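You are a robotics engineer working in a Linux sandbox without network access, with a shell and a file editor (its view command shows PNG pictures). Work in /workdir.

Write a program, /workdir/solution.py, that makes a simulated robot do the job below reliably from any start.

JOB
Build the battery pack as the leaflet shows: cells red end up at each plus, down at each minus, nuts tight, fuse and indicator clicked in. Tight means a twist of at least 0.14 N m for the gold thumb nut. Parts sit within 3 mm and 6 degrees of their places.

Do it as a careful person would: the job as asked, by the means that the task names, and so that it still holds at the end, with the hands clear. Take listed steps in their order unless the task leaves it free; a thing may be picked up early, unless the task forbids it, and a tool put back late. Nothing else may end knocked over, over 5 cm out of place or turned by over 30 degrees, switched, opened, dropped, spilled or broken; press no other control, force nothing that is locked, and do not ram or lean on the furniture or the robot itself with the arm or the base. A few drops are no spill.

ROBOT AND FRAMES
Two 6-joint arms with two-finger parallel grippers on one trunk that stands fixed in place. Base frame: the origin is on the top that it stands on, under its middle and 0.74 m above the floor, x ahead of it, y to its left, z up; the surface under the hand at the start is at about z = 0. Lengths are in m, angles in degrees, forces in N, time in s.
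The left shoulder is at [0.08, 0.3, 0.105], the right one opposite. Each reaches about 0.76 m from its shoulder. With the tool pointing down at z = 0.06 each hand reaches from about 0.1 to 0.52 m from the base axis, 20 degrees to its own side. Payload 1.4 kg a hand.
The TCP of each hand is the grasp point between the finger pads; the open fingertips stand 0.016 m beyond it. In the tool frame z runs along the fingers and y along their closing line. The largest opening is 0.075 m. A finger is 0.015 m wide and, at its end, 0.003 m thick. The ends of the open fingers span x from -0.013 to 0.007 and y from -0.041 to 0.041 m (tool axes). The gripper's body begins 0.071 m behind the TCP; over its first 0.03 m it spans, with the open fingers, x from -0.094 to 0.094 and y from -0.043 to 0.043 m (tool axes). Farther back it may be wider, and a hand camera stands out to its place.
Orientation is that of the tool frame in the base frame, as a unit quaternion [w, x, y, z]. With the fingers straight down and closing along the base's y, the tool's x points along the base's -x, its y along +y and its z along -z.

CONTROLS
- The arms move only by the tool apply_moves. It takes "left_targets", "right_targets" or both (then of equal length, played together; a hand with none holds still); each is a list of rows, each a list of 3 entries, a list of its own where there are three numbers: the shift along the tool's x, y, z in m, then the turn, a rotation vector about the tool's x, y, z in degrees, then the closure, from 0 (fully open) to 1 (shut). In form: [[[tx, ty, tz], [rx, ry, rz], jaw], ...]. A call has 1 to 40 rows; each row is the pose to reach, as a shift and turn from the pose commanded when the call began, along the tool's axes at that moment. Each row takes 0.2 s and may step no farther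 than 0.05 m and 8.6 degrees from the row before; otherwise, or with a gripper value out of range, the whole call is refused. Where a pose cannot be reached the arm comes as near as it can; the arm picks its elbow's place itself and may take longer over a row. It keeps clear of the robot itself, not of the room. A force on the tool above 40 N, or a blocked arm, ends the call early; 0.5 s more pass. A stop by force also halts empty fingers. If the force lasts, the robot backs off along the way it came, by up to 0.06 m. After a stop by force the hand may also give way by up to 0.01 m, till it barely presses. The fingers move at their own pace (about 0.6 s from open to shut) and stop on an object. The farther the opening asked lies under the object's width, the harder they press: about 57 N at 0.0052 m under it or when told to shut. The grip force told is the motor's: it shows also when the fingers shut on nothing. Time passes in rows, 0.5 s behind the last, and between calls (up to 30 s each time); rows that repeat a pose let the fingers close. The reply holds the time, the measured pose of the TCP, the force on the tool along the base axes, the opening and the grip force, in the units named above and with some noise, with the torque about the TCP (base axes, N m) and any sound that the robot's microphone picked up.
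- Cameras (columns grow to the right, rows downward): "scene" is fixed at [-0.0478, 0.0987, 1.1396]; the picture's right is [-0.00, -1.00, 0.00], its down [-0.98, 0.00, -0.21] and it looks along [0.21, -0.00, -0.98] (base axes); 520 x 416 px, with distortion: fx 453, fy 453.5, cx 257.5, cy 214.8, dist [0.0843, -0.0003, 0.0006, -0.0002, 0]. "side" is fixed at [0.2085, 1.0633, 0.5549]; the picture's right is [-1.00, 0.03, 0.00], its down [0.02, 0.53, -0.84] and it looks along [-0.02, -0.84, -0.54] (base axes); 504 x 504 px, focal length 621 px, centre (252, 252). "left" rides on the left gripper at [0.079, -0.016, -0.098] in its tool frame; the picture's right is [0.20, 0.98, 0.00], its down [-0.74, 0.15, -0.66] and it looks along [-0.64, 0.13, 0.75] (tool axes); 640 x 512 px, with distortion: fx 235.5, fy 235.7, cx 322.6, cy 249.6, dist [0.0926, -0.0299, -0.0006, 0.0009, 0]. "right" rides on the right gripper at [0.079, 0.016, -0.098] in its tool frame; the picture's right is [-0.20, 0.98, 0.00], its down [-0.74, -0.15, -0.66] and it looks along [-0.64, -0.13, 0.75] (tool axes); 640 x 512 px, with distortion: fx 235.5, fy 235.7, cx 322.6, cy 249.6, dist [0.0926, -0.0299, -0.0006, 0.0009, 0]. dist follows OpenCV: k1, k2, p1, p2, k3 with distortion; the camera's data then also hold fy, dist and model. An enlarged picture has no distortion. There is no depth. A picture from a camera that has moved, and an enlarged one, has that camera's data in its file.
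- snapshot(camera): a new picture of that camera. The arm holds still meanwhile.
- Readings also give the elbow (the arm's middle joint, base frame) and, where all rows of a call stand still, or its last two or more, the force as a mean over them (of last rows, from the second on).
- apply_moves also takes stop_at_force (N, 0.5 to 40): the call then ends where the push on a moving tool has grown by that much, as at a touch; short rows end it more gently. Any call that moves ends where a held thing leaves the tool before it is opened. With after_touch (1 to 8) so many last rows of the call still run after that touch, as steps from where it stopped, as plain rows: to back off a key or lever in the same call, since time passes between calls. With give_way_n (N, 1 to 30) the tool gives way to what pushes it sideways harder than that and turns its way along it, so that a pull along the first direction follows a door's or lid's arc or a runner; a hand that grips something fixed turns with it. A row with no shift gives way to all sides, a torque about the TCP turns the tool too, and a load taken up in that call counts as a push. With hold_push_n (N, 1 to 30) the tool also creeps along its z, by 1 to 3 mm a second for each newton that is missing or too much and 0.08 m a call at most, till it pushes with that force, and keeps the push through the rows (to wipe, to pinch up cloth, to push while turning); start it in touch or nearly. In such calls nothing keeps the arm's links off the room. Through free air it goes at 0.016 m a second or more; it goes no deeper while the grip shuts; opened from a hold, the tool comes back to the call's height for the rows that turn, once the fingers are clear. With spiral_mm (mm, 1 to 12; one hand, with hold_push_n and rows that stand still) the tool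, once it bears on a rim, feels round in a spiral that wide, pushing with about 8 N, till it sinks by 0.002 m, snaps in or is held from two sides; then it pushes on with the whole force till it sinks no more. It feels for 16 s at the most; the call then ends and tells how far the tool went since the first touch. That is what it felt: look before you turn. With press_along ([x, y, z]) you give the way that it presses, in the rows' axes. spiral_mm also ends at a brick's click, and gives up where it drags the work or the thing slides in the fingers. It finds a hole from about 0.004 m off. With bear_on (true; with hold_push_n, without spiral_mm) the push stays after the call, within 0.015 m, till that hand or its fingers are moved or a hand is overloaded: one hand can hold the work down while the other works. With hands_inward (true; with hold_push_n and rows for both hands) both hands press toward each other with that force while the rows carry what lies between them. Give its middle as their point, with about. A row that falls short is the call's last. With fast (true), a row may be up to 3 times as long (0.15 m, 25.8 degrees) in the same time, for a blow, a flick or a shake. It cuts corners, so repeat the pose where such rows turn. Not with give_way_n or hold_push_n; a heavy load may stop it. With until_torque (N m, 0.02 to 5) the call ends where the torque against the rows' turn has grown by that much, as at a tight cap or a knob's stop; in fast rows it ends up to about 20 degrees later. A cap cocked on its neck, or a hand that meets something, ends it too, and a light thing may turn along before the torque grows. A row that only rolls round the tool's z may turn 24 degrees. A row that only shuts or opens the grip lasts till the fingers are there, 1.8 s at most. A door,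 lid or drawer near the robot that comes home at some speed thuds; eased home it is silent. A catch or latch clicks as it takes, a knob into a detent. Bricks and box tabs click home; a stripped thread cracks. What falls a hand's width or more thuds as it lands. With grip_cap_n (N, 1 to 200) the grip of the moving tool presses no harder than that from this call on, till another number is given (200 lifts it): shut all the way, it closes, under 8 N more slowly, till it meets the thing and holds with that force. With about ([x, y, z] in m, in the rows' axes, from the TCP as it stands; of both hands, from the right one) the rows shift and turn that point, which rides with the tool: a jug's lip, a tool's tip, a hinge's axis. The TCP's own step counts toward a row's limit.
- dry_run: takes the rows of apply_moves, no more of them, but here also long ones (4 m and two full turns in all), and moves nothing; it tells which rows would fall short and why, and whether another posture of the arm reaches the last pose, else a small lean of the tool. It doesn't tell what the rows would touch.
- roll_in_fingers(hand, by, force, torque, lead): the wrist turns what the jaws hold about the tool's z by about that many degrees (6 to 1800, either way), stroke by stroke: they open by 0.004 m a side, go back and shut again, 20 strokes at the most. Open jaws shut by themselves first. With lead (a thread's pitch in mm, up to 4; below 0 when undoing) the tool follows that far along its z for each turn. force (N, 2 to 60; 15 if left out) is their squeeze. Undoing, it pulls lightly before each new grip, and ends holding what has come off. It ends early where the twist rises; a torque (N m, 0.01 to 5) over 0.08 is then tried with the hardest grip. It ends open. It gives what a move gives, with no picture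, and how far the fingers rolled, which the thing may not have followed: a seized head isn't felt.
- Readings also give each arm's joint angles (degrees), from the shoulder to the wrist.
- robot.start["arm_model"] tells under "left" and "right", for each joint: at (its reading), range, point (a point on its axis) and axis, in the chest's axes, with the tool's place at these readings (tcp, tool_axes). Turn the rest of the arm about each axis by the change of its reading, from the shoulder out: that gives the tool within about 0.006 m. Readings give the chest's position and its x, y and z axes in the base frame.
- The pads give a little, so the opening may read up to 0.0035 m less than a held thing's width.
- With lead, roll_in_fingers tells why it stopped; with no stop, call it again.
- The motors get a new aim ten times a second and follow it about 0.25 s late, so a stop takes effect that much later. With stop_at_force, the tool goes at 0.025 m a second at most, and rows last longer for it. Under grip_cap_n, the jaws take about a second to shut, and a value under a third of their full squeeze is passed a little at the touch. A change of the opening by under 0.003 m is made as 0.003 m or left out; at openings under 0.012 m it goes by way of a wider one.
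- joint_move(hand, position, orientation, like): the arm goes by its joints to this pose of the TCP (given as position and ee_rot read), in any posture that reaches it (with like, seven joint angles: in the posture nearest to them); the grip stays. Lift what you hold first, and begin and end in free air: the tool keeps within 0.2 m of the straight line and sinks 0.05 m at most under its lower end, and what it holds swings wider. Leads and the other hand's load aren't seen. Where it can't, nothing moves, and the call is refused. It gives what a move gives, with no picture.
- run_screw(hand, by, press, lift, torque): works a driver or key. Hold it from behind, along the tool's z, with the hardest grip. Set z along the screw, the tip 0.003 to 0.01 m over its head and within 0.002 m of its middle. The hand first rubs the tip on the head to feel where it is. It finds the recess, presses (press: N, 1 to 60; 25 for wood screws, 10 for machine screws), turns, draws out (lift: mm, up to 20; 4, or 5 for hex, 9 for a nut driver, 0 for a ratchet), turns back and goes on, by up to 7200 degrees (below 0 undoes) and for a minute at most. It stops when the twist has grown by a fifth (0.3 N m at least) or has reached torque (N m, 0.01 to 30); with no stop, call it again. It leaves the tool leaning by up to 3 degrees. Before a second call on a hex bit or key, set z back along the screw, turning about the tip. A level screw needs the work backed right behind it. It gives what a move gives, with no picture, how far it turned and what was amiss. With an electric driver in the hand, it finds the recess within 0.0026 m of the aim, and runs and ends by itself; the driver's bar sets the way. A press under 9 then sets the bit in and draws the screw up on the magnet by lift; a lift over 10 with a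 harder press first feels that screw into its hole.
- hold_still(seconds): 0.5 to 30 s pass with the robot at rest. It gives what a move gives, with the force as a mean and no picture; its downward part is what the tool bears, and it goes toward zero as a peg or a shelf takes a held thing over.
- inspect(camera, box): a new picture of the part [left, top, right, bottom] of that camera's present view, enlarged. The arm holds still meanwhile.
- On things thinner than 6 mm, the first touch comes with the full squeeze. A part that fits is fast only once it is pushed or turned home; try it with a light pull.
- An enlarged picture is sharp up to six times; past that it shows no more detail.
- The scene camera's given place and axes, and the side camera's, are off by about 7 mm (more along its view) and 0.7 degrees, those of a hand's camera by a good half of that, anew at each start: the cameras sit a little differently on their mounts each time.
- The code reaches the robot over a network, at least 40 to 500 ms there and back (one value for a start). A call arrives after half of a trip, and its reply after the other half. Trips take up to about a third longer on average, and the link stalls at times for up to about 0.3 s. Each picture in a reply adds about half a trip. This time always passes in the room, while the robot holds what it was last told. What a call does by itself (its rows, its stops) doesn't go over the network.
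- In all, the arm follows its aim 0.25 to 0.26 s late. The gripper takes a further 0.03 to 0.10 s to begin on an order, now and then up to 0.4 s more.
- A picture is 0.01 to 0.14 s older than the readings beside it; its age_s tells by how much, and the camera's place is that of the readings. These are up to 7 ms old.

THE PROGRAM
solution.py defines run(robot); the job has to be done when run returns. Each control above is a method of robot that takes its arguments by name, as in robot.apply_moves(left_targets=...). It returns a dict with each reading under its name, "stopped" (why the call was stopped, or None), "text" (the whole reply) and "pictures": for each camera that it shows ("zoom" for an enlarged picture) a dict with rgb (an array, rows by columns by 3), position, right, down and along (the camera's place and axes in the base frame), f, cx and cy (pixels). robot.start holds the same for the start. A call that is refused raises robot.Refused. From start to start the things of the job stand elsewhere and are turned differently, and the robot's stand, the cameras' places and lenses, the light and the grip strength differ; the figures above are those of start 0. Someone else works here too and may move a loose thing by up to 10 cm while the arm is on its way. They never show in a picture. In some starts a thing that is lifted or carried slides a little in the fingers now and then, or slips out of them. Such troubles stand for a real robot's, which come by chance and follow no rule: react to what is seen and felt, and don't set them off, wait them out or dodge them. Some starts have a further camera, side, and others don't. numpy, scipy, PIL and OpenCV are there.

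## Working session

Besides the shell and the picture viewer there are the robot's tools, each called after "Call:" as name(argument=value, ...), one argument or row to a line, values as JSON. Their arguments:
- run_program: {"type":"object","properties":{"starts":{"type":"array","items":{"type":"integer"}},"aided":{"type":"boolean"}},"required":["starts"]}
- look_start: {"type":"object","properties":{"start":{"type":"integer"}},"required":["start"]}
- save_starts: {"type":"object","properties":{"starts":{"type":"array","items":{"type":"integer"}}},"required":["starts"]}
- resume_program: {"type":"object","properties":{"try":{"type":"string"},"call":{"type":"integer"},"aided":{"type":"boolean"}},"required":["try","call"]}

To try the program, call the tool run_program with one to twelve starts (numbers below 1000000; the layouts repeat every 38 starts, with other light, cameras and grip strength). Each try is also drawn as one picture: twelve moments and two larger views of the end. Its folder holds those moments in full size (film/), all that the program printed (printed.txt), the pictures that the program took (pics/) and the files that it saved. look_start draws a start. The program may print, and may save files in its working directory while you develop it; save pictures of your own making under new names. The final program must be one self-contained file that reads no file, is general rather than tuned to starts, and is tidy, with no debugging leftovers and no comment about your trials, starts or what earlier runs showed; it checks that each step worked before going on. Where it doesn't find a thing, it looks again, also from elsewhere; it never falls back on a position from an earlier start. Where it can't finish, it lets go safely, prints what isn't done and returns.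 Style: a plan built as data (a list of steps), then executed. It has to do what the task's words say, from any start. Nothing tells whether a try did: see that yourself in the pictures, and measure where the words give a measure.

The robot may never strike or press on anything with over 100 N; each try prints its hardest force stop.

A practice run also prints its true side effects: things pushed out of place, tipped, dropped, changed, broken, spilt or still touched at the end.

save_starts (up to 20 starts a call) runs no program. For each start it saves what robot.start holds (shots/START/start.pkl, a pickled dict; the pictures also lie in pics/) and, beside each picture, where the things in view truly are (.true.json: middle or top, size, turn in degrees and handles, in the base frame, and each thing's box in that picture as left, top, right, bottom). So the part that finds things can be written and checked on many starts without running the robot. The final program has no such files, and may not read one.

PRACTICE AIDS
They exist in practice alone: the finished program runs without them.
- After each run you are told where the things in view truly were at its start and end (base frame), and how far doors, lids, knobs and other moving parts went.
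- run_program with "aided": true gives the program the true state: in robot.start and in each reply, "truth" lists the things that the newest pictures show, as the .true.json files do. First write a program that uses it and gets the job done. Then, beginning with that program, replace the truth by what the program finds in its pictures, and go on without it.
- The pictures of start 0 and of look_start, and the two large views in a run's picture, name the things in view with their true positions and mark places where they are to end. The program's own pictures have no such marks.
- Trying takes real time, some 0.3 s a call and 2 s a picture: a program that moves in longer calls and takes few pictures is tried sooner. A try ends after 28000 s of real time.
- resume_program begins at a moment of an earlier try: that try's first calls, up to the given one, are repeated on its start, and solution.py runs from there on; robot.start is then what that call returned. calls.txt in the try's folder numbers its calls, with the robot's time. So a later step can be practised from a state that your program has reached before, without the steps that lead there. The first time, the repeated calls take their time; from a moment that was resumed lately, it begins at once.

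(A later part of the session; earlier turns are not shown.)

```bash
cd /workdir && cat src/i_find.py
```

```text
from h_plan import *

# ------------------------------------------------------- finding the things

HUES = {"red": (-14, 11), "orange": (11, 33), "yellow": (33, 70), "blue": (198, 245)}
WORK_RADIUS = 0.53
REST_HEIGHT, REST_SPAN, IN_TRAY, IN_HOLDER = 0.016, 0.07, 0.004, 0.003
FIXTURES = (LEAFLET, TRAY, HOLDER, REST)

# What is looked for: the kind, how many, and the spots that give it away (colour, place on it in mm, area in mm2).
INVENTORY = [
    (LEAFLET, 1, [("orange", on_leaflet([66, 44, 0]), 40, 700), ("red", on_leaflet([40.5, 44.5, 0]), 60, 900)]),
    (BASE, 1, [("dark", (0, 0, 12), 5000, 22000), ("red", (-88, -22, 15), 60, 700)]),
    (BRIDGE, 1, [("red", (-64, 0, 8), 150, 1200)]),
    (SPACER, 1, [("yellow", (0, 0, 6), 1200, 9000)]),
    (TRAY, 1, [("bright", (0, 0, 16), 3000, 18000)] + [("red", (x, 27, 63), 60, 700) for x in (-52, 0, 52)]),
    (CELL, 6, [("red", (0, 0, 60), 50, 800)]),
    (INDICATOR, 1, [("blue", (0, 0, 13), 100, 1500)]),
    (FUSE, 1, [("orange", (0, 0, 15.5), 60, 800), ("vivid", (0, 0, 15.5), 60, 800)]),
    (HOLDER, 1, [("dark", (0, 0, 8), 1200, 6000)]),
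    (NUT, 2, [("yellow", (0, 0, 9), 30, 700), ("bright", (0, 0, 13), 60, 600), ("dark", (0, 0, 13), 8, 150)]),
]


def tints(view):
    """The picture's hue, saturation and value, with the table's colour taken as white."""
    uv = np.mgrid[:view.size[0]:8, :view.size[1]:8].reshape(2, -1).T
    places = view.at_height(uv, 0.0)
    column, row = uv[(places[:, 0] > 0.08) & (places[:, 0] < 0.45) & (np.abs(places[:, 1]) < 1)].T
    table = np.median(view.smooth[row, column], 0) if len(row) else view.smooth.mean((0, 1))
    return np.moveaxis(cv2.cvtColor(view.smooth / np.maximum(table, 1), cv2.COLOR_RGB2HSV), 2, 0)


def spots_in(view):
    """For each colour, the middles of its patches and their areas (square radians)."""
    hue, saturation, value = tints(view)
    level = value / np.maximum(cv2.resize(ndimage.median_filter(value[::16, ::16], 21), value.shape[::-1]), 0.01)
    masks = {name: ((hue - low) % 360 < high - low) & (saturation > 0.3) & (value > 0.15) for name, (low, high) in HUES.items()}
    masks.update(dark=(level < 0.6) & (saturation < 0.5), bright=level > 1.12, vivid=masks["orange"] & (saturation > 0.72))
    spots = {}
    for name, mask in masks.items():
        mask = cv2.morphologyEx(mask.astype(np.uint8), cv2.MORPH_OPEN, np.ones((3, 3)))
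        _, _, stats, middles = cv2.connectedComponentsWithStats(mask)
        spots[name] = (middles[1:], stats[1:, cv2.CC_STAT_AREA] / view.f.prod())
    return spots


def on_ground(view, mask):
    """For each cell of the ground, whether it lies in a mask of the view or outside the picture."""
    uv = view.project(GROUND.reshape(-1, 3)).reshape(*GROUND.shape[:2], 2)
    size = max(round(view.f[0] / 180), 1)
    return (sample(cv2.blur(mask.astype(np.float32), (size, size)), uv) > 0.3) | ~view.within(uv, size + 3)


def unlike_table(view):
    """The pixels that show anything but bare table."""
    _, saturation, value = tints(view)
    log = np.log(value + 0.05)
    return (saturation > 0.22) | (np.abs(log) > 0.7) | (cv2.morphologyEx(log, cv2.MORPH_GRADIENT, np.ones((5, 5))) > 0.22)


def lying_spread(kind, T, shift, yaw, disturbed, on_table=False):
    """How a thing on the bench may be off a pose: by a shift (mm) and a yaw (degrees), and a little in its lie."""
    rise, lean = {LEAFLET: (4.0, 1.5), FUSE: (1.5, 4.0), INDICATOR: (2.0, 5.0), CELL: (1.0, 0.3)}.get(kind, (0.5, 0.3))
    if disturbed and kind.grips:
        rise, lean = (0.5, 2.0) if on_table else (3.0, max(lean, 3.0))
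    upright = kind.round and abs(T[2, 2]) > 0.9
    return spread_of((shift, shift, rise), (lean, lean, 0.01 if upright else yaw), T[:3, :3])


class Sighting:
    """A fit in a view, the share of the outline that was in sight, and how unusual that way of lying is."""

    def __init__(self, view, fit, share, oddity):
        self.view, self.fit = view, fit
        self.merit = fit.score * min(share / 0.7, 1) - oddity


class Finder:
    """Finds things in wide views by their colours and outlines."""

    def __init__(self, bench, eyes):
        self.bench, self.eyes = bench, eyes
        self.disturbed, self.mirages = False, []

    def arms_in(self, name):
        return [(shape, T, grow if name in CAMERA_MOUNTS else 0.012) for shape, T, grow in self.eyes.arm_hiders(self.bench.arms, name)]

    def prepared(self, view):
        view.arms, view.spots = self.arms_in(view.name), spots_in(view)
        return view

    def wanting(self, kind, count):
        return count - len(self.bench.all_of(kind))

    def missing(self):
        return [kind for kind, count, _ in INVENTORY if self.wanting(kind, count)]

    def hiders(self, view, thing=None):
        found = [(other.shape, other.pose, 0.001) for other in self.bench.things if other is not thing] + view.arms
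        return [(shape, inv(view.pose) @ T, grow) for shape, T, grow in found]

    def over(self, kind, point):
        """Whether a point is above a fixture."""
        return any((np.abs(carry(inv(fixture.pose), point))[:2] < fixture.shape.half[:2]).all() for fixture in self.bench.all_of(kind))

    def lies(self, kind):
        """The ways in which a kind of thing may lie, the usual ones first, and how odd each is.

        A nut that lies collar up also looks much like an upright one, but not the other way round;
        a plain face of the bridge or the indicator is easily seen in any outline of theirs."""
        usual = [pose()] if kind in FIXTURES + (BASE,) else kind.rests[:1] + [pose(IN_HOLDER * Z)] * (kind is FUSE)
        odd = 0.12 if kind in (BRIDGE, INDICATOR) else 0.04
        return [(lie, 0.0) for lie in usual] + [(lie, -0.12 if kind is NUT and lie[2, 2] < -0.9 else odd)
                                                 for lie in kind.rests[1:] if self.disturbed]

    def level(self, view, uv):
        """The height of the top on which a fallen part lies that is seen at a pixel."""
        tops = [0.0]
        for thing in self.bench.things:
            for solid in thing.shape.solids if thing.kind in (BASE, BRIDGE, *FIXTURES[1:]) else ():
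                top, low, high = carry(thing.pose, solid.corners)[:, 2].max(), solid.corners.min(0), solid.corners.max(0)
                point = carry(inv(thing.pose), view.at_height(uv, top + 0.008))[0]
                if ((low < point) & (point < high) & (high - low > 0.015))[:2].all():
                    tops.append(top)
        return max(tops)

    def perch(self, kind, T, level):
        """The height of what a thing at the pose T stands on."""
        if kind in (SPACER, BRIDGE):
            return REST_HEIGHT if self.over(REST, T[:3, 3]) or not self.bench.all_of(REST) else 0.0
        if kind in (CELL, FUSE) and T[2, 2] > 0.9:
            return IN_TRAY if self.over(TRAY, T[:3, 3]) else 0.0
        return level

    def guesses(self, view, kind, point, uv):
        """Poses that put a point of a thing at a pixel, with their spreads and oddities."""
        step = min(math.degrees(0.016 / kind.shape.radius), 30)
        A = adjoint(pose(point * (X if kind is LEAFLET else 1)))
        level = self.level(view, uv) if self.disturbed and kind.grips else 0.0
        for lie, oddity in self.lies(kind):
            upright = kind.round and abs(lie[2, 2]) > 0.9
            whole = 180 if len(kind.twins) == 2 and abs(lie[2, 2]) > 0.9 and not point[:2].any() else 360
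            for yaw in (-98, -90, -82) if kind is LEAFLET else (0,) if upright else np.arange(0, whole, step):
                T = spin(Z, yaw) @ lie
                for _ in range(2):
                    T = raised(T, lie[2, 3] + self.perch(kind, T, level) - T[2, 3])
                    T = shifted(T, view.at_height(uv, carry(T, point)[2])[0] - carry(T, point))
                spread = lying_spread(kind, T, 2 + 30 * min(kind.shape.radius, 0.1), max(step / 3, 3), self.disturbed)
                yield T, A @ spread @ A.T, oddity

    def looks_of(self, kind):
        """A kind's shape; for the base, with what has been fitted to it."""
        return next((joined(thing, riders) for thing, riders in self.bench.lost.items() if thing.kind is kind), kind.shape)

    def unclaimed(self, eye, places, plain):
        """Which places have no known part at them or before them, and no leaflet behind them; plain cues claim nothing."""
        free, far = np.ones(len(places), bool), np.linalg.norm(places - eye, axis=1)
        for thing in self.bench.things:
            back = inv(thing.pose)
            for solid in () if thing.kind in FIXTURES[1:] else thing.shape.solids:
                hit, first = solid.crossing(carry(back, eye), carry(back, places), 0.001)
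                free &= ~(hit & ((first < 1 + 0.015 / far) & (solid.cue not in plain) | (thing.kind is LEAFLET)))
        return free

    def sightings(self, view, kind, clue, count):
        """Fits of a kind of thing at those spots of a view that suit it best."""
        colour, point, least, most = clue
        point, (middles, areas) = np.array(point) * MM, view.spots[colour]
        places = view.at_height(middles, point[2])
        far = np.linalg.norm(places - view.pose[:3, 3], axis=1)
        sizes = areas * far ** 2 / MM ** 2
        squarely = (places - view.pose[:3, 3]) @ view.pose[:3, 2] / far
        plain = ("any", "dark") if self.disturbed and colour not in ("dark", "bright") else ()
        likely = (sizes > least) & (sizes * squarely ** 3 < most) & self.unclaimed(view.pose[:3, 3], places, plain)
        likely &= (places[:, 0] > -0.02) & (places[:, 0] < 0.7)
        for base in self.bench.all_of(BASE):
            likely &= np.linalg.norm(places - base.pose[:3, 3], axis=1) < WORK_RADIUS
        shape, options = self.looks_of(kind), []
        for k in np.flatnonzero(likely):
            part = view.around(middles[k], (2 * kind.shape.radius + 0.02) * view.f[0] / far[k] + 10)
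            trials = {}
            for T, spread, oddity in self.guesses(view, kind, point, middles[k]):
                fitter = Fitter(part, shape, inv(view.pose) @ T, spread)
                trials.setdefault(round(T[2, 2], 1), []).append((fitter.scatter(fitter.guess, 1.0, 120)[1].max(), oddity, fitter))
            options += [trial for group in trials.values() for trial in sorted(group, key=lambda trial: -trial[0])[:3]]
        hiders, found = self.hiders(view), []
        for _, oddity, fitter in sorted(options, key=lambda option: -option[0])[:(3 * count + 4) * (1 + self.disturbed)]:
            fit = fit_shape(fitter.view, shape, fitter.guess, 2 * fitter.spread, hiders)
            oddity += 0.15 * sum(seen is kind and gap(T, view.pose @ fit.T)[0] < 0.025 for seen, T in self.mirages)
            oddity += 0.1 * any(lost.kind is kind is BASE and gap(lost.pose, view.pose @ fit.T)[1] > 110 for lost in self.bench.lost)
            found.append(Sighting(view, fit, fit.count / max(len(outlines(fitter.view, shape, fit.T)[0]), 1), oddity))
        return found

    def clashes(self, kind, T):
        """Whether a thing at that pose would be inside another."""
        inside = carry(T, kind.shape.middle + 0.3 * (kind.shape.corners - kind.shape.middle))
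        return any(other.shape.distance(carry(inv(other.pose), inside), FAR).min() < -0.002 for other in self.bench.things)

    def take_in(self, kind, view, fit):
        """Add a thing that was found; a part that has nothing else to rest on rests on the table."""
        T = view.pose @ fit.T
        corners = carry(T, kind.shape.corners)
        alone = nearest(corners[None], np.zeros(1), [(other.shape, other.pose) for other in self.bench.things])[0] > 0.006
        on_table = self.disturbed and bool(kind.grips) and corners[:, 2].min() < (0.006 if alone else 0)
        T = raised(T, -corners[:, 2].min() * on_table)
        thing = self.bench.add(kind, T, lying_spread(kind, T, 40, 20, self.disturbed, on_table))
        self.eyes.learn(view, thing, tempered(fit, kind.shape))
        thing.examined = not self.disturbed and kind not in (FUSE, INDICATOR)
        thing.faint |= thing.missed_at is not None and np.linalg.norm(thing.middle - thing.missed_at) < 0.005
        return thing

    def search(self, views):
        """Look in the views for all that is still wanting; gives what was found."""
        new = []
        for kind, count, clues in INVENTORY:
            for clue in clues:
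                if not self.wanting(kind, count):
                    break
                for view in views:
                    view.pose = self.eyes.cameras[view.name].pose
                found = [sighting for view in views for sighting in self.sightings(view, kind, clue, self.wanting(kind, count))]
                found.sort(key=lambda sighting: -sighting.merit)
                self.note(kind, clue, found)
                for sighting in found:
                    enough = GOOD_FIT if kind in (SPACER, TRAY, LEAFLET) else SURE_FIT
                    if (self.wanting(kind, count) and min(sighting.merit, sighting.fit.score) > enough
                            and not self.clashes(kind, sighting.view.pose @ sighting.fit.T)):
                        new.append(self.take_in(kind, sighting.view, sighting.fit))
            if kind is BASE and self.wanting(kind, count):
                break
        self.place_rest()
        return new

    def place_rest(self):
        """The rest is known from the two frames that lie on it."""
        frames = self.bench.all_of(SPACER) + self.bench.all_of(BRIDGE)
        if len(frames) == 2 and not self.bench.all_of(REST):
            spacer, bridge = frames
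            side = np.sign((inv(bridge.pose) @ spacer.pose)[1, 3])
            rest = self.bench.add(REST, pose((0, side * REST_SPAN / 2, -REST_HEIGHT)), spread_of((1.5, 1.5, 0.3), 0.3))
            rest.parent = bridge
            rest.attach(None)

    def map_clutter(self, views):
        """Mark as out of bounds whatever else stands on the bench, and what could not be seen."""
        bench, shape = self.bench, GROUND.shape[:2]
        away = np.ones(shape, bool)
        cells = (corners_of([thing for thing in bench.things if thing.kind is not LEAFLET]) - GROUND[0, 0])[:, :2] / GRID
        away[tuple(np.clip(np.rint(cells), 0, np.array(shape) - 1).astype(int).T)] = False
        apart = ndimage.distance_transform_edt(away) * GRID
        odd, shaded, known = np.ones(shape, bool), np.ones(shape, bool), np.zeros(shape, bool)
        for view in views:
            view.pose = self.eyes.cameras[view.name].pose
            arms = view.covered(view.arms + [(POLE, pose(), 0.02)])
            outside = on_ground(view, np.zeros_like(arms))
            odd &= on_ground(view, unlike_table(view) | arms)
            shaded &= on_ground(view, arms) & ~outside
            known |= on_ground(view, view.covered([(thing.shape, thing.pose, 0.012) for thing in bench.things])) & ~outside
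        bench.bare = (~odd | known) & (apart < 0.2)
        odd &= ~known & (apart > 0.08) & (GROUND[..., 0] > 0.1)
        for arm in bench.arms:
            odd &= np.linalg.norm(GROUND - arm.chain.foot, axis=2) > 0.15
        labels = ndimage.label(odd & ~shaded | ndimage.binary_closing(odd & ~shaded, iterations=2))[0]
        areas = np.bincount(labels.ravel())[labels] * GRID ** 2
        heights = np.where((labels > 0) & (areas > 2.5e-4), np.minimum(0.6 * np.sqrt(areas) + 0.01, 0.1), 0.04 * (odd & shaded))
        bench.clutter = Terrain(np.maximum(heights, backdrop(0.52) * (apart > 0.1)))

    def note(self, *_):
        pass
```

```bash
cd /workdir; wc -l src/*.py; cat src/i_find.py
```

```text
   187 src/a_geom.py
   378 src/b_sight.py
   190 src/c_parts.py
   178 src/d_belief.py
   171 src/e_arm.py
   250 src/f_bench.py
   202 src/g_eyes.py
   273 src/h_plan.py
   270 src/i_find.py
   228 src/j_work.py
   368 src/k_seat.py
   280 src/l_job.py
  2975 total
from h_plan import *

# ------------------------------------------------------- finding the things

HUES = {"red": (-14, 11), "orange": (11, 33), "yellow": (33, 70), "blue": (198, 245)}
WORK_RADIUS = 0.53
REST_HEIGHT, REST_SPAN, IN_TRAY, IN_HOLDER = 0.016, 0.07, 0.004, 0.003
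FIXTURES = (LEAFLET, TRAY, HOLDER, REST)

# What is looked for: the kind, how many, and the spots that give it away (colour, place on it in mm, area in mm2).
INVENTORY = [
    (LEAFLET, 1, [("orange", on_leaflet([66, 44, 0]), 40, 700), ("red", on_leaflet([40.5, 44.5, 0]), 60, 900)]),
    (BASE, 1, [("dark", (0, 0, 12), 5000, 22000), ("red", (-88, -22, 15), 60, 700)]),
    (BRIDGE, 1, [("red", (-64, 0, 8), 150, 1200)]),
    (SPACER, 1, [("yellow", (0, 0, 6), 1200, 9000)]),
    (TRAY, 1, [("bright", (0, 0, 16), 3000, 18000)] + [("red", (x, 27, 63), 60, 700) for x in (-52, 0, 52)]),
    (CELL, 6, [("red", (0, 0, 60), 50, 800)]),
    (INDICATOR, 1, [("blue", (0, 0, 13), 100, 1500)]),
    (FUSE, 1, [("orange", (0, 0, 15.5), 60, 800), ("vivid", (0, 0, 15.5), 60, 800)]),
    (HOLDER, 1, [("dark", (0, 0, 8), 1200, 6000)]),
    (NUT, 2, [("yellow", (0, 0, 9), 30, 700), ("bright", (0, 0, 13), 60, 600), ("dark", (0, 0, 13), 8, 150)]),
]


def tints(view):
    """The picture's hue, saturation and value, with the table's colour taken as white."""
    uv = np.mgrid[:view.size[0]:8, :view.size[1]:8].reshape(2, -1).T
    places = view.at_height(uv, 0.0)
    column, row = uv[(places[:, 0] > 0.08) & (places[:, 0] < 0.45) & (np.abs(places[:, 1]) < 1)].T
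    table = np.median(view.smooth[row, column], 0) if len(row) else view.smooth.mean((0, 1))
    return np.moveaxis(cv2.cvtColor(view.smooth / np.maximum(table, 1), cv2.COLOR_RGB2HSV), 2, 0)


def spots_in(view):
    """For each colour, the middles of its patches and their areas (square radians)."""
    hue, saturation, value = tints(view)
    level = value / np.maximum(cv2.resize(ndimage.median_filter(value[::16, ::16], 21), value.shape[::-1]), 0.01)
    masks = {name: ((hue - low) % 360 < high - low) & (saturation > 0.3) & (value > 0.15) for name, (low, high) in HUES.items()}
    masks.update(dark=(level < 0.6) & (saturation < 0.5), bright=level > 1.12, vivid=masks["orange"] & (saturation > 0.72))
    spots = {}
    for name, mask in masks.items():
        mask = cv2.morphologyEx(mask.astype(np.uint8), cv2.MORPH_OPEN, np.ones((3, 3)))
        _, _, stats, middles = cv2.connectedComponentsWithStats(mask)
        spots[name] = (middles[1:], stats[1:, cv2.CC_STAT_AREA] / view.f.prod())
    return spots


def on_ground(view, mask):
    """For each cell of the ground, whether it lies in a mask of the view or outside the picture."""
    uv = view.project(GROUND.reshape(-1, 3)).reshape(*GROUND.shape[:2], 2)
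    size = max(round(view.f[0] / 180), 1)
    return (sample(cv2.blur(mask.astype(np.float32), (size, size)), uv) > 0.3) | ~view.within(uv, size + 3)


def unlike_table(view):
    """The pixels that show anything but bare table."""
    _, saturation, value = tints(view)
    log = np.log(value + 0.05)
    return (saturation > 0.22) | (np.abs(log) > 0.7) | (cv2.morphologyEx(log, cv2.MORPH_GRADIENT, np.ones((5, 5))) > 0.22)


def lying_spread(kind, T, shift, yaw, disturbed, on_table=False):
    """How a thing on the bench may be off a pose: by a shift (mm) and a yaw (degrees), and a little in its lie."""
    rise, lean = {LEAFLET: (4.0, 1.5), FUSE: (1.5, 4.0), INDICATOR: (2.0, 5.0), CELL: (1.0, 0.3)}.get(kind, (0.5, 0.3))
    if disturbed and kind.grips:
        rise, lean = (0.5, 2.0) if on_table else (3.0, max(lean, 3.0))
    upright = kind.round and abs(T[2, 2]) > 0.9
    return spread_of((shift, shift, rise), (lean, lean, 0.01 if upright else yaw), T[:3, :3])


class Sighting:
    """A fit in a view, the share of the outline that was in sight, and how unusual that way of lying is."""

    def __init__(self, view, fit, share, oddity):
        self.view, self.fit = view, fit
        self.merit = fit.score * min(share / 0.7, 1) - oddity


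class Finder:
    """Finds things in wide views by their colours and outlines."""

    def __init__(self, bench, eyes):
        self.bench, self.eyes = bench, eyes
        self.disturbed, self.mirages = False, []

    def arms_in(self, name):
        return [(shape, T, grow if name in CAMERA_MOUNTS else 0.012) for shape, T, grow in self.eyes.arm_hiders(self.bench.arms, name)]

    def prepared(self, view):
        view.arms, view.spots = self.arms_in(view.name), spots_in(view)
        return view

    def wanting(self, kind, count):
        return count - len(self.bench.all_of(kind))

    def missing(self):
        return [kind for kind, count, _ in INVENTORY if self.wanting(kind, count)]

    def hiders(self, view, thing=None):
        found = [(other.shape, other.pose, 0.001) for other in self.bench.things if other is not thing] + view.arms
        return [(shape, inv(view.pose) @ T, grow) for shape, T, grow in found]

    def over(self, kind, point):
        """Whether a point is above a fixture."""
        return any((np.abs(carry(inv(fixture.pose), point))[:2] < fixture.shape.half[:2]).all() for fixture in self.bench.all_of(kind))

    def lies(self, kind):
        """The ways in which a kind of thing may lie, the usual ones first, and how odd each is.

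        A nut that lies collar up also looks much like an upright one, but not the other way round;
        a plain face of the bridge or the indicator is easily seen in any outline of theirs."""
        usual = [pose()] if kind in FIXTURES + (BASE,) else kind.rests[:1] + [pose(IN_HOLDER * Z)] * (kind is FUSE)
        odd = 0.12 if kind in (BRIDGE, INDICATOR) else 0.04
        return [(lie, 0.0) for lie in usual] + [(lie, -0.12 if kind is NUT and lie[2, 2] < -0.9 else odd)
                                                 for lie in kind.rests[1:] if self.disturbed]

    def level(self, view, uv):
        """The height of the top on which a fallen part lies that is seen at a pixel."""
        tops = [0.0]
        for thing in self.bench.things:
            for solid in thing.shape.solids if thing.kind in (BASE, BRIDGE, *FIXTURES[1:]) else ():
                top, low, high = carry(thing.pose, solid.corners)[:, 2].max(), solid.corners.min(0), solid.corners.max(0)
                point = carry(inv(thing.pose), view.at_height(uv, top + 0.008))[0]
                if ((low < point) & (point < high) & (high - low > 0.015))[:2].all():
                    tops.append(top)
        return max(tops)

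    def perch(self, kind, T, level):
        """The height of what a thing at the pose T stands on."""
        if kind in (SPACER, BRIDGE):
            return REST_HEIGHT if self.over(REST, T[:3, 3]) or not self.bench.all_of(REST) else 0.0
        if kind in (CELL, FUSE) and T[2, 2] > 0.9:
            return IN_TRAY if self.over(TRAY, T[:3, 3]) else 0.0
        return level

    def guesses(self, view, kind, point, uv):
        """Poses that put a point of a thing at a pixel, with their spreads and oddities."""
        step = min(math.degrees(0.016 / kind.shape.radius), 30)
        A = adjoint(pose(point * (X if kind is LEAFLET else 1)))
        level = self.level(view, uv) if self.disturbed and kind.grips else 0.0
        for lie, oddity in self.lies(kind):
            upright = kind.round and abs(lie[2, 2]) > 0.9
            whole = 180 if len(kind.twins) == 2 and abs(lie[2, 2]) > 0.9 and not point[:2].any() else 360
            for yaw in (-98, -90, -82) if kind is LEAFLET else (0,) if upright else np.arange(0, whole, step):
                T = spin(Z, yaw) @ lie
                for _ in range(2):
                    T = raised(T, lie[2, 3] + self.perch(kind, T, level) - T[2, 3])
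                    T = shifted(T, view.at_height(uv, carry(T, point)[2])[0] - carry(T, point))
                spread = lying_spread(kind, T, 2 + 30 * min(kind.shape.radius, 0.1), max(step / 3, 3), self.disturbed)
                yield T, A @ spread @ A.T, oddity

    def looks_of(self, kind):
        """A kind's shape; for the base, with what has been fitted to it."""
        return next((joined(thing, riders) for thing, riders in self.bench.lost.items() if thing.kind is kind), kind.shape)

    def unclaimed(self, eye, places, plain):
        """Which places have no known part at them or before them, and no leaflet behind them; plain cues claim nothing."""
        free, far = np.ones(len(places), bool), np.linalg.norm(places - eye, axis=1)
        for thing in self.bench.things:
            back = inv(thing.pose)
            for solid in () if thing.kind in FIXTURES[1:] else thing.shape.solids:
                hit, first = solid.crossing(carry(back, eye), carry(back, places), 0.001)
                free &= ~(hit & ((first < 1 + 0.015 / far) & (solid.cue not in plain) | (thing.kind is LEAFLET)))
        return free

    def sightings(self, view, kind, clue, count):
        """Fits of a kind of thing at those spots of a view that suit it best."""
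        colour, point, least, most = clue
        point, (middles, areas) = np.array(point) * MM, view.spots[colour]
        places = view.at_height(middles, point[2])
        far = np.linalg.norm(places - view.pose[:3, 3], axis=1)
        sizes = areas * far ** 2 / MM ** 2
        squarely = (places - view.pose[:3, 3]) @ view.pose[:3, 2] / far
        plain = ("any", "dark") if self.disturbed and colour not in ("dark", "bright") else ()
        likely = (sizes > least) & (sizes * squarely ** 3 < most) & self.unclaimed(view.pose[:3, 3], places, plain)
        likely &= (places[:, 0] > -0.02) & (places[:, 0] < 0.7)
        for base in self.bench.all_of(BASE):
            likely &= np.linalg.norm(places - base.pose[:3, 3], axis=1) < WORK_RADIUS
        shape, options = self.looks_of(kind), []
        for k in np.flatnonzero(likely):
            part = view.around(middles[k], (2 * kind.shape.radius + 0.02) * view.f[0] / far[k] + 10)
            trials = {}
            for T, spread, oddity in self.guesses(view, kind, point, middles[k]):
                fitter = Fitter(part, shape, inv(view.pose) @ T, spread)
                trials.setdefault(round(T[2, 2], 1), []).append((fitter.scatter(fitter.guess, 1.0, 120)[1].max(), oddity, fitter))
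            options += [trial for group in trials.values() for trial in sorted(group, key=lambda trial: -trial[0])[:3]]
        hiders, found = self.hiders(view), []
        for _, oddity, fitter in sorted(options, key=lambda option: -option[0])[:(3 * count + 4) * (1 + self.disturbed)]:
            fit = fit_shape(fitter.view, shape, fitter.guess, 2 * fitter.spread, hiders)
            oddity += 0.15 * sum(seen is kind and gap(T, view.pose @ fit.T)[0] < 0.025 for seen, T in self.mirages)
            oddity += 0.1 * any(lost.kind is kind is BASE and gap(lost.pose, view.pose @ fit.T)[1] > 110 for lost in self.bench.lost)
            found.append(Sighting(view, fit, fit.count / max(len(outlines(fitter.view, shape, fit.T)[0]), 1), oddity))
        return found

    def clashes(self, kind, T):
        """Whether a thing at that pose would be inside another."""
        inside = carry(T, kind.shape.middle + 0.3 * (kind.shape.corners - kind.shape.middle))
        return any(other.shape.distance(carry(inv(other.pose), inside), FAR).min() < -0.002 for other in self.bench.things)

    def take_in(self, kind, view, fit):
        """Add a thing that was found; a part that has nothing else to rest on rests on the table."""
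        T = view.pose @ fit.T
        corners = carry(T, kind.shape.corners)
        alone = nearest(corners[None], np.zeros(1), [(other.shape, other.pose) for other in self.bench.things])[0] > 0.006
        on_table = self.disturbed and bool(kind.grips) and corners[:, 2].min() < (0.006 if alone else 0)
        T = raised(T, -corners[:, 2].min() * on_table)
        thing = self.bench.add(kind, T, lying_spread(kind, T, 40, 20, self.disturbed, on_table))
        self.eyes.learn(view, thing, tempered(fit, kind.shape))
        thing.examined = not self.disturbed and kind not in (FUSE, INDICATOR)
        thing.faint |= thing.missed_at is not None and np.linalg.norm(thing.middle - thing.missed_at) < 0.005
        return thing

    def search(self, views):
        """Look in the views for all that is still wanting; gives what was found."""
        new = []
        for kind, count, clues in INVENTORY:
            for clue in clues:
                if not self.wanting(kind, count):
                    break
                for view in views:
                    view.pose = self.eyes.cameras[view.name].pose
                found = [sighting for view in views for sighting in self.sightings(view, kind, clue, self.wanting(kind, count))]
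                found.sort(key=lambda sighting: -sighting.merit)
                self.note(kind, clue, found)
                for sighting in found:
                    enough = GOOD_FIT if kind in (SPACER, TRAY, LEAFLET) else SURE_FIT
                    if (self.wanting(kind, count) and min(sighting.merit, sighting.fit.score) > enough
                            and not self.clashes(kind, sighting.view.pose @ sighting.fit.T)):
                        new.append(self.take_in(kind, sighting.view, sighting.fit))
            if kind is BASE and self.wanting(kind, count):
                break
        self.place_rest()
        return new

    def place_rest(self):
        """The rest is known from the two frames that lie on it."""
        frames = self.bench.all_of(SPACER) + self.bench.all_of(BRIDGE)
        if len(frames) == 2 and not self.bench.all_of(REST):
            spacer, bridge = frames
            side = np.sign((inv(bridge.pose) @ spacer.pose)[1, 3])
            rest = self.bench.add(REST, pose((0, side * REST_SPAN / 2, -REST_HEIGHT)), spread_of((1.5, 1.5, 0.3), 0.3))
            rest.parent = bridge
            rest.attach(None)

    def map_clutter(self, views):
        """Mark as out of bounds whatever else stands on the bench, and what could not be seen."""
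        bench, shape = self.bench, GROUND.shape[:2]
        away = np.ones(shape, bool)
        cells = (corners_of([thing for thing in bench.things if thing.kind is not LEAFLET]) - GROUND[0, 0])[:, :2] / GRID
        away[tuple(np.clip(np.rint(cells), 0, np.array(shape) - 1).astype(int).T)] = False
        apart = ndimage.distance_transform_edt(away) * GRID
        odd, shaded, known = np.ones(shape, bool), np.ones(shape, bool), np.zeros(shape, bool)
        for view in views:
            view.pose = self.eyes.cameras[view.name].pose
            arms = view.covered(view.arms + [(POLE, pose(), 0.02)])
            outside = on_ground(view, np.zeros_like(arms))
            odd &= on_ground(view, unlike_table(view) | arms)
            shaded &= on_ground(view, arms) & ~outside
            known |= on_ground(view, view.covered([(thing.shape, thing.pose, 0.012) for thing in bench.things])) & ~outside
        bench.bare = (~odd | known) & (apart < 0.2)
        odd &= ~known & (apart > 0.08) & (GROUND[..., 0] > 0.1)
        for arm in bench.arms:
            odd &= np.linalg.norm(GROUND - arm.chain.foot, axis=2) > 0.15
        labels = ndimage.label(odd & ~shaded | ndimage.binary_closing(odd & ~shaded, iterations=2))[0]
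        areas = np.bincount(labels.ravel())[labels] * GRID ** 2
        heights = np.where((labels > 0) & (areas > 2.5e-4), np.minimum(0.6 * np.sqrt(areas) + 0.01, 0.1), 0.04 * (odd & shaded))
        bench.clutter = Terrain(np.maximum(heights, backdrop(0.52) * (apart > 0.1)))

    def note(self, *_):
        pass
```

```bash
cd /workdir; cat src/h_plan.py
```

```text
import heapq
import itertools

from g_eyes import *

# ------------------------------------------------- which hand holds it how

JAW_SPARE = 0.016
HOVER, AIR_BACK = 0.035, 0.04
EXCHANGE_COST, SLANT_COST = 5.0, 40.0


def in_mm(length):
    return int(round(length / MM))


def strain(room):
    """The cost of coming so near a joint's limit (degrees)."""
    return np.where(room > JOINT_ROOM, np.maximum(9 - room, 0) ** 2 / 25 + 0.2 / (1 + np.abs(room) / 10), np.inf)


def crowding(room):
    """The cost of having so little room (m)."""
    return np.where(room > -0.0012, (np.maximum(0.005 - room, 0) / 0.003) ** 2, np.inf)


def backed(T, way):
    return T @ pose((0, 0, -way))


def raised(T, way):
    return shifted(T, way * Z)


class Hold:
    """An arm's grip on a part that is at a place; grasp is the tool's pose in the part's frame."""

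    def __init__(self, arm, grip, place, twin, cost):
        self.arm, self.grip, self.place, self.twin, self.cost = arm, grip, place, twin, cost
        self.grasp = twin @ grip.T
        self.tool = place @ self.grasp
        self.opening = grip.width + JAW_SPARE
        self.in_air = False


class Planner:
    """Finds the holds by which a part gets from where it is to its seat, changing hands or grips if it must."""

    def __init__(self, bench, thing):
        self.bench, self.thing, self.kind = bench, thing, thing.kind
        self.obstacles = bench.obstacles([thing])
        self.banks, self.tables = {}, {}

    def strains(self, arm, grip, places, away, way):
        """For each place and twin of the part, the strain of holding it there and going so far away."""
        tools = places[:, None] @ self.kind.twins @ grip.T
        cost = np.full(tools.shape[:2], np.inf)
        near = arm.chain.room(arm.chain.solve(tools)) > -7
        near[:, 1:] &= not grip.rough
        if near.any():
            q = arm.readings_for(np.stack([tools[near], away(tools[near], way)]))
            cost[near] = strain(arm.chain.room(q).min(0)) + np.abs(q[0, :, 5]) / 600
        return cost

    def crowded(self, hold, lift):
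        """The cost of the want of room to take a part up from a place or to put it there, and of balks near it."""
        arm, room = hold.arm, self.bench.room
        q = arm.readings_for(np.array([raised(hold.tool, h) for h in (0, 0.012, 0.026, lift)]))
        least = room(arm, q, in_mm(hold.opening), self.obstacles + [(self.kind.shape, hold.place)]).min()
        if least > -0.0012:
            drawn_out = hold.grip.rough and np.allclose(hold.place, self.thing.pose)
            load = None if drawn_out else (self.kind, inv(hold.grasp))
            shut, mate = in_mm(hold.grip.width), (PARKED, in_mm(FULL_OPENING))
            least = min(least, room(arm, q[:1], shut, self.obstacles)[0], room(arm, q[-1:], shut, self.obstacles, load, mate)[0] + 0.003)
        return float(crowding(least)) + 1.5 * sum(gap(arm.chain.tool(barred), hold.tool)[0] < 0.1 for barred in arm.barred)

    def blinkered(self, hold):
        """Whether something stands between the hand's camera and the part as the hand comes down on it."""
        eye, middle = (raised(hold.tool, 0.02) @ hold.arm.camera.T)[:3, 3], carry(hold.place, self.kind.shape.middle)
        ray = np.linspace(middle, eye, 24)[None, 4:]
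        return nearest(ray, np.zeros(1), [(thing.shape, thing.pose) for thing in self.bench.pack()])[0] < 0.003

    def misgiving(self, arm, grip):
        """The cost of a grip, which grows each time that one like it has let the arm down."""
        def alike(other):
            return abs(other.width - grip.width) < 0.004 and min(gap(twin @ other.T, grip.T)[1] for twin in self.kind.twins) < 25

        return grip.cost + 2.5 * sum(each is arm and alike(other) for each, other in self.bench.misgivings)

    def hold_at(self, arm, grip, place, lift):
        """The best of an arm's holds with one grip at a place."""
        cost = self.strains(arm, grip, place[None], raised, lift)[0]
        best = None
        for k in np.argsort(cost):
            if cost[k] >= (best.cost if best else np.inf):
                break
            hold = Hold(arm, grip, place, self.kind.twins[k], cost[k])
            hold.cost += self.crowded(hold, lift)
            if hold.cost < (best.cost if best else np.inf):
                best = hold
        return best

    def bank(self, where):
        """Places at which the part may change hands."""
        if where not in self.banks:
            rng = self.bench.rng
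            if where == "air":
                count = 12000 // len(self.kind.twins) + 600
                middles = rng.uniform([0.16, -0.14, 0.11], [0.42, 0.14, 0.26], (count, 3))
                places = pose(middles, Rotation.random(count, rng).as_matrix()) @ pose(-self.kind.shape.middle)
            else:
                rest = min(self.kind.rests, key=lambda rest: angle(rest[2, :3], self.thing.pose[2, :3]))
                if self.kind is FUSE or self.kind in (CELL, SPACER, BRIDGE) and abs(rest[2, 2]) < 0.5:
                    rest = self.kind.rests[0]
                yaws = [0] if self.kind.round else range(0, 360 // len(self.kind.twins), 20)
                places = np.array([flat(x, y, 0, yaw) @ rest for x, y in self.bench.free_spots(self.kind) for yaw in yaws])
            self.banks[where] = places.reshape(-1, 4, 4)
        return self.banks[where]

    def table(self, where, arm, grip):
        key = (where, arm, grip)
        if key not in self.tables:
            away, way = (backed, AIR_BACK) if where == "air" else (raised, HOVER)
            self.tables[key] = self.strains(arm, grip, self.bank(where), away, way)
        return self.tables[key]

    def on_table(self, giver, taker):
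        """The holds for standing the part on a free spot and taking it anew."""
        cost = self.table("table", *giver).min(1, initial=np.inf) + self.table("table", *taker).min(1, initial=np.inf)
        best = (np.inf, None, None)
        for k in np.argsort(cost)[:6]:
            if cost[k] + 0.3 < best[0]:
                put = self.hold_at(*giver, self.bank("table")[k], HOVER)
                take = put and self.hold_at(*taker, self.bank("table")[k], HOVER)
                if take and put.cost + take.cost < best[0]:
                    best = (put.cost + take.cost, put, take)
        return best

    def hands_apart(self, giver, taker):
        """For each twin of the taker's grip, the cost of the want of room between the hands and round the part."""
        (first, held), (second, grip) = giver, taker
        tools = self.kind.twins @ grip.T
        least = np.inf
        for shut, wide in ((held.width, grip.width + JAW_SPARE), (held.width + JAW_SPARE, grip.width)):
            skin, margins = hand_skin(second.side, in_mm(wide))
            others = [(hand_shape(first.side, in_mm(shut)), held.T)] + [(self.kind.shape, pose())] * (wide > grip.width)
            least = np.minimum(least, nearest(spread_over(tools, skin), margins, others) - 0.002)
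        return crowding(least - 0.004 * (np.abs(tools[:, :3, 1] @ held.T[:3, 1]) > 0.95))

    def in_air(self, giver, taker):
        """The holds for passing the part from hand to hand."""
        best = (np.inf, None, None)
        apart = self.hands_apart(giver, taker)
        if np.isinf(apart).all():
            return best
        twins, count = self.kind.twins, len(self.kind.twins)
        gives, takes = self.table("air", *giver), self.table("air", *taker)
        useful = np.flatnonzero(np.isfinite(gives.min(1) + takes.min(1)))
        cost = gives[useful, :, None] + takes[useful, None, :] + apart[(np.arange(count) - np.arange(count)[:, None]) % count]
        cost += 4 * self.bank("air")[useful, 2, 3][:, None, None]
        pairs = cost.reshape(len(useful), count * count)
        for k in np.argsort(pairs.min(1))[:12]:
            i, j = divmod(pairs[k].argmin(), count)
            if pairs[k].min() + 0.3 < best[0]:
                place = self.bank("air")[useful[k]] @ twins[i]
                give, take = Hold(*giver, place, twins[0], 0), Hold(*taker, place, twins[(j - i) % count], 0)
                total = pairs[k].min() + self.crowded_in_air(give, take)
                best = min(best, (total, give, take), key=lambda option: option[0])
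        return best

    def crowded_in_air(self, give, take):
        q = [hold.arm.readings_for(np.array([hold.tool, backed(hold.tool, AIR_BACK)])) for hold in (give, take)]
        least = np.inf
        for hold, own, mate, theirs in ((give, q[0], take, q[1]), (take, q[1], give, q[0])):
            wide, load = in_mm(hold.opening), (self.kind, inv(hold.grasp))
            least = min(least, self.bench.room(hold.arm, own, wide, self.obstacles, load).min() - 0.012,
                        self.bench.room(hold.arm, own, wide, [], None, (theirs[0], in_mm(mate.grip.width))).min())
        return float(crowding(least))

    def rough_grips(self):
        """Grips from all round on a part as it lies: at its middle, and near the ends of a long one."""
        shape, T = self.kind.shape, self.thing.pose
        corners, axis, reach = carry(T, shape.corners), T[:3, shape.half.argmax()], shape.half.max() - 0.008
        yaws = math.degrees(math.atan2(axis[1], axis[0])) + np.arange(0, 360, 15)
        for along, yaw, tilt in itertools.product((0, reach, -reach)[:1 + 2 * (reach > 0.02)], yaws, (0, 15, -15, 30, -30, -45, -60)):
            middle = self.thing.middle + along * axis
            width = 2 * np.abs((corners - middle) @ rot(Z, yaw)[:, 1]).max()
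            grip = pinch(np.r_[middle[:2], corners[:, 2].min() + 0.006] / MM, yaw, tilt, width / MM, depth=2.5 - abs(tilt) / 30)
            if width < FULL_OPENING - JAW_SPARE:
                yield Grip(inv(T) @ grip.T, width, grip.depth, abs(tilt) / 30 + width / 0.01 + abs(along) / 0.03, rough=True)

    def first_holds(self, grips):
        holds = list(filter(None, (self.hold_at(arm, grip, self.thing.pose, HOVER) for grip in grips for arm in self.bench.arms)))
        for hold in holds:
            hold.cost += self.misgiving(hold.arm, hold.grip) + 4 * self.blinkered(hold)
        return holds

    def letting_go(self, arm, grip):
        """A hold in which the part, or the fingers, just touch a free spot: near, handy, and tipped towards a good lie."""
        kind, held, spots = self.kind, inv(grip.T), self.bench.free_spots(self.kind)
        unhandy = np.maximum(np.abs(np.linalg.norm(spots - arm.chain.foot[:2], axis=1) - 0.27) - 0.09, 0)
        far = 25 * np.linalg.norm(spots - self.thing.middle[:2], axis=1) + 80 * unhandy + self.bench.rng.uniform(0, 0.5, len(spots))
        ups = [(rest @ twin)[2, :3] for rest in kind.rests[:1 if kind is FUSE else None] for twin in kind.twins]
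        fingertips = hand_shape(arm.side, in_mm(grip.width + JAW_SPARE)).solids[:2]
        points = np.vstack([carry(held, kind.shape.corners)] + [solid.corners for solid in fingertips])
        leans = [rot(Y, tilt) @ rot(X, side) @ DOWN for tilt in range(-60, 61, 20) for side in (0, 45, -45)]
        options = []
        for lean, yaw in itertools.product([arm.pose[:3, :3]] + leans, range(0, 360, 20)):
            tool = pose(R=rot(Z, yaw) @ lean)
            shifts = np.c_[spots - carry(tool @ held, kind.shape.middle)[:2], np.full(len(spots), -carry(tool, points)[:, 2].min())]
            cost = far + strain(arm.chain.room(arm.chain.solve(shifted(tool, shifts))) - 3)
            cost += min(angle((tool @ held)[2, :3], up) for up in ups) / 15 + gap(tool, arm.pose)[1] / 60
            options += [(cost[k], shifted(tool, shifts[k]) @ held) for k in cost.argsort()[:4] if np.isfinite(cost[k])]
        for _, place in sorted(options, key=lambda option: option[0])[:200]:
            if hold := self.hold_at(arm, grip, place, HOVER):
                return hold
        raise Trouble(f"there is no place to put the {kind.name} down")

    def chain(self, seat, lift, firm):
        """The cheapest holds, in turn, from where the part is to the seat: taken, then given up and taken anew, then seated.

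        A part that needs a firm push is best seated with an upright tool. A rough hold comes alone."""
        arms, thing = self.bench.arms, self.thing
        holder = thing.parent if isinstance(thing.parent, Arm) else None
        nodes = [(arm, grip) for arm in arms for grip in self.kind.grips]
        if holder:
            grip = holder.grip_now()
            starts = [Hold(holder, grip, thing.pose, np.eye(4), grip.cost)]
        else:
            starts = self.first_holds(self.kind.grips) or self.first_holds(self.kind.edge_grips) or self.first_holds(self.rough_grips())
        if starts and starts[0].grip.rough:
            return [min(starts, key=lambda hold: hold.cost)]
        last = nodes + [(holder, starts[0].grip)] if holder else nodes
        ends = {node: self.hold_at(*node, seat, lift) for node in last}
        ends = {node: hold for node, hold in ends.items() if hold}
        costs = {node: self.misgiving(*node) for node in last}
        for hold in ends.values():
            hold.cost += firm * SLANT_COST * (1 - hold.tool[2, 2] ** 2) ** 2
        if not starts or not ends:
            raise Trouble(f"no hand can {'seat' if starts else 'take'} the {self.kind.name}")
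        least = min(hold.cost + costs[node] for node, hold in ends.items())

        def to_go(node):
            return min(ends[node].cost if node in ends else np.inf, EXCHANGE_COST + least)

        order = itertools.count()
        queue = [(hold.cost + to_go((hold.arm, hold.grip)), next(order), hold.cost, [hold], None) for hold in starts]
        heapq.heapify(queue)
        reached, tried, best = set(), 0, (np.inf, None)
        while queue and queue[0][0] + tried / 60 < best[0] and tried < 1500:
            _, _, cost, holds, coming = heapq.heappop(queue)
            node = (holds[-1].arm, holds[-1].grip)
            if coming is None and node not in reached:
                reached.add(node)
                if node in ends and cost + ends[node].cost < best[0]:
                    best = (cost + ends[node].cost, holds + [ends[node]])
                for other in nodes if len(holds) < 7 else ():
                    for way in (self.in_air,) * (other[0] is not node[0]) + (self.on_table,):
                        rough = cost + EXCHANGE_COST + costs[other] + 0.5
                        heapq.heappush(queue, (rough + to_go(other), next(order), cost, holds, (way, other)))
            elif coming is not None and coming[1] not in reached:
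                way, other = coming
                extra, give, take = way(node, other)
                tried += 1
                if take:
                    give.in_air = way == self.in_air
                    cost += EXCHANGE_COST + costs[other] + extra
                    heapq.heappush(queue, (cost + to_go(other), next(order), cost, holds + [give, take], None))
        self.tried = tried
        if best[1] is None:
            raise Trouble(f"no way was found to bring the {self.kind.name} to its seat")
        self.total = best[0]
        return best[1]
```

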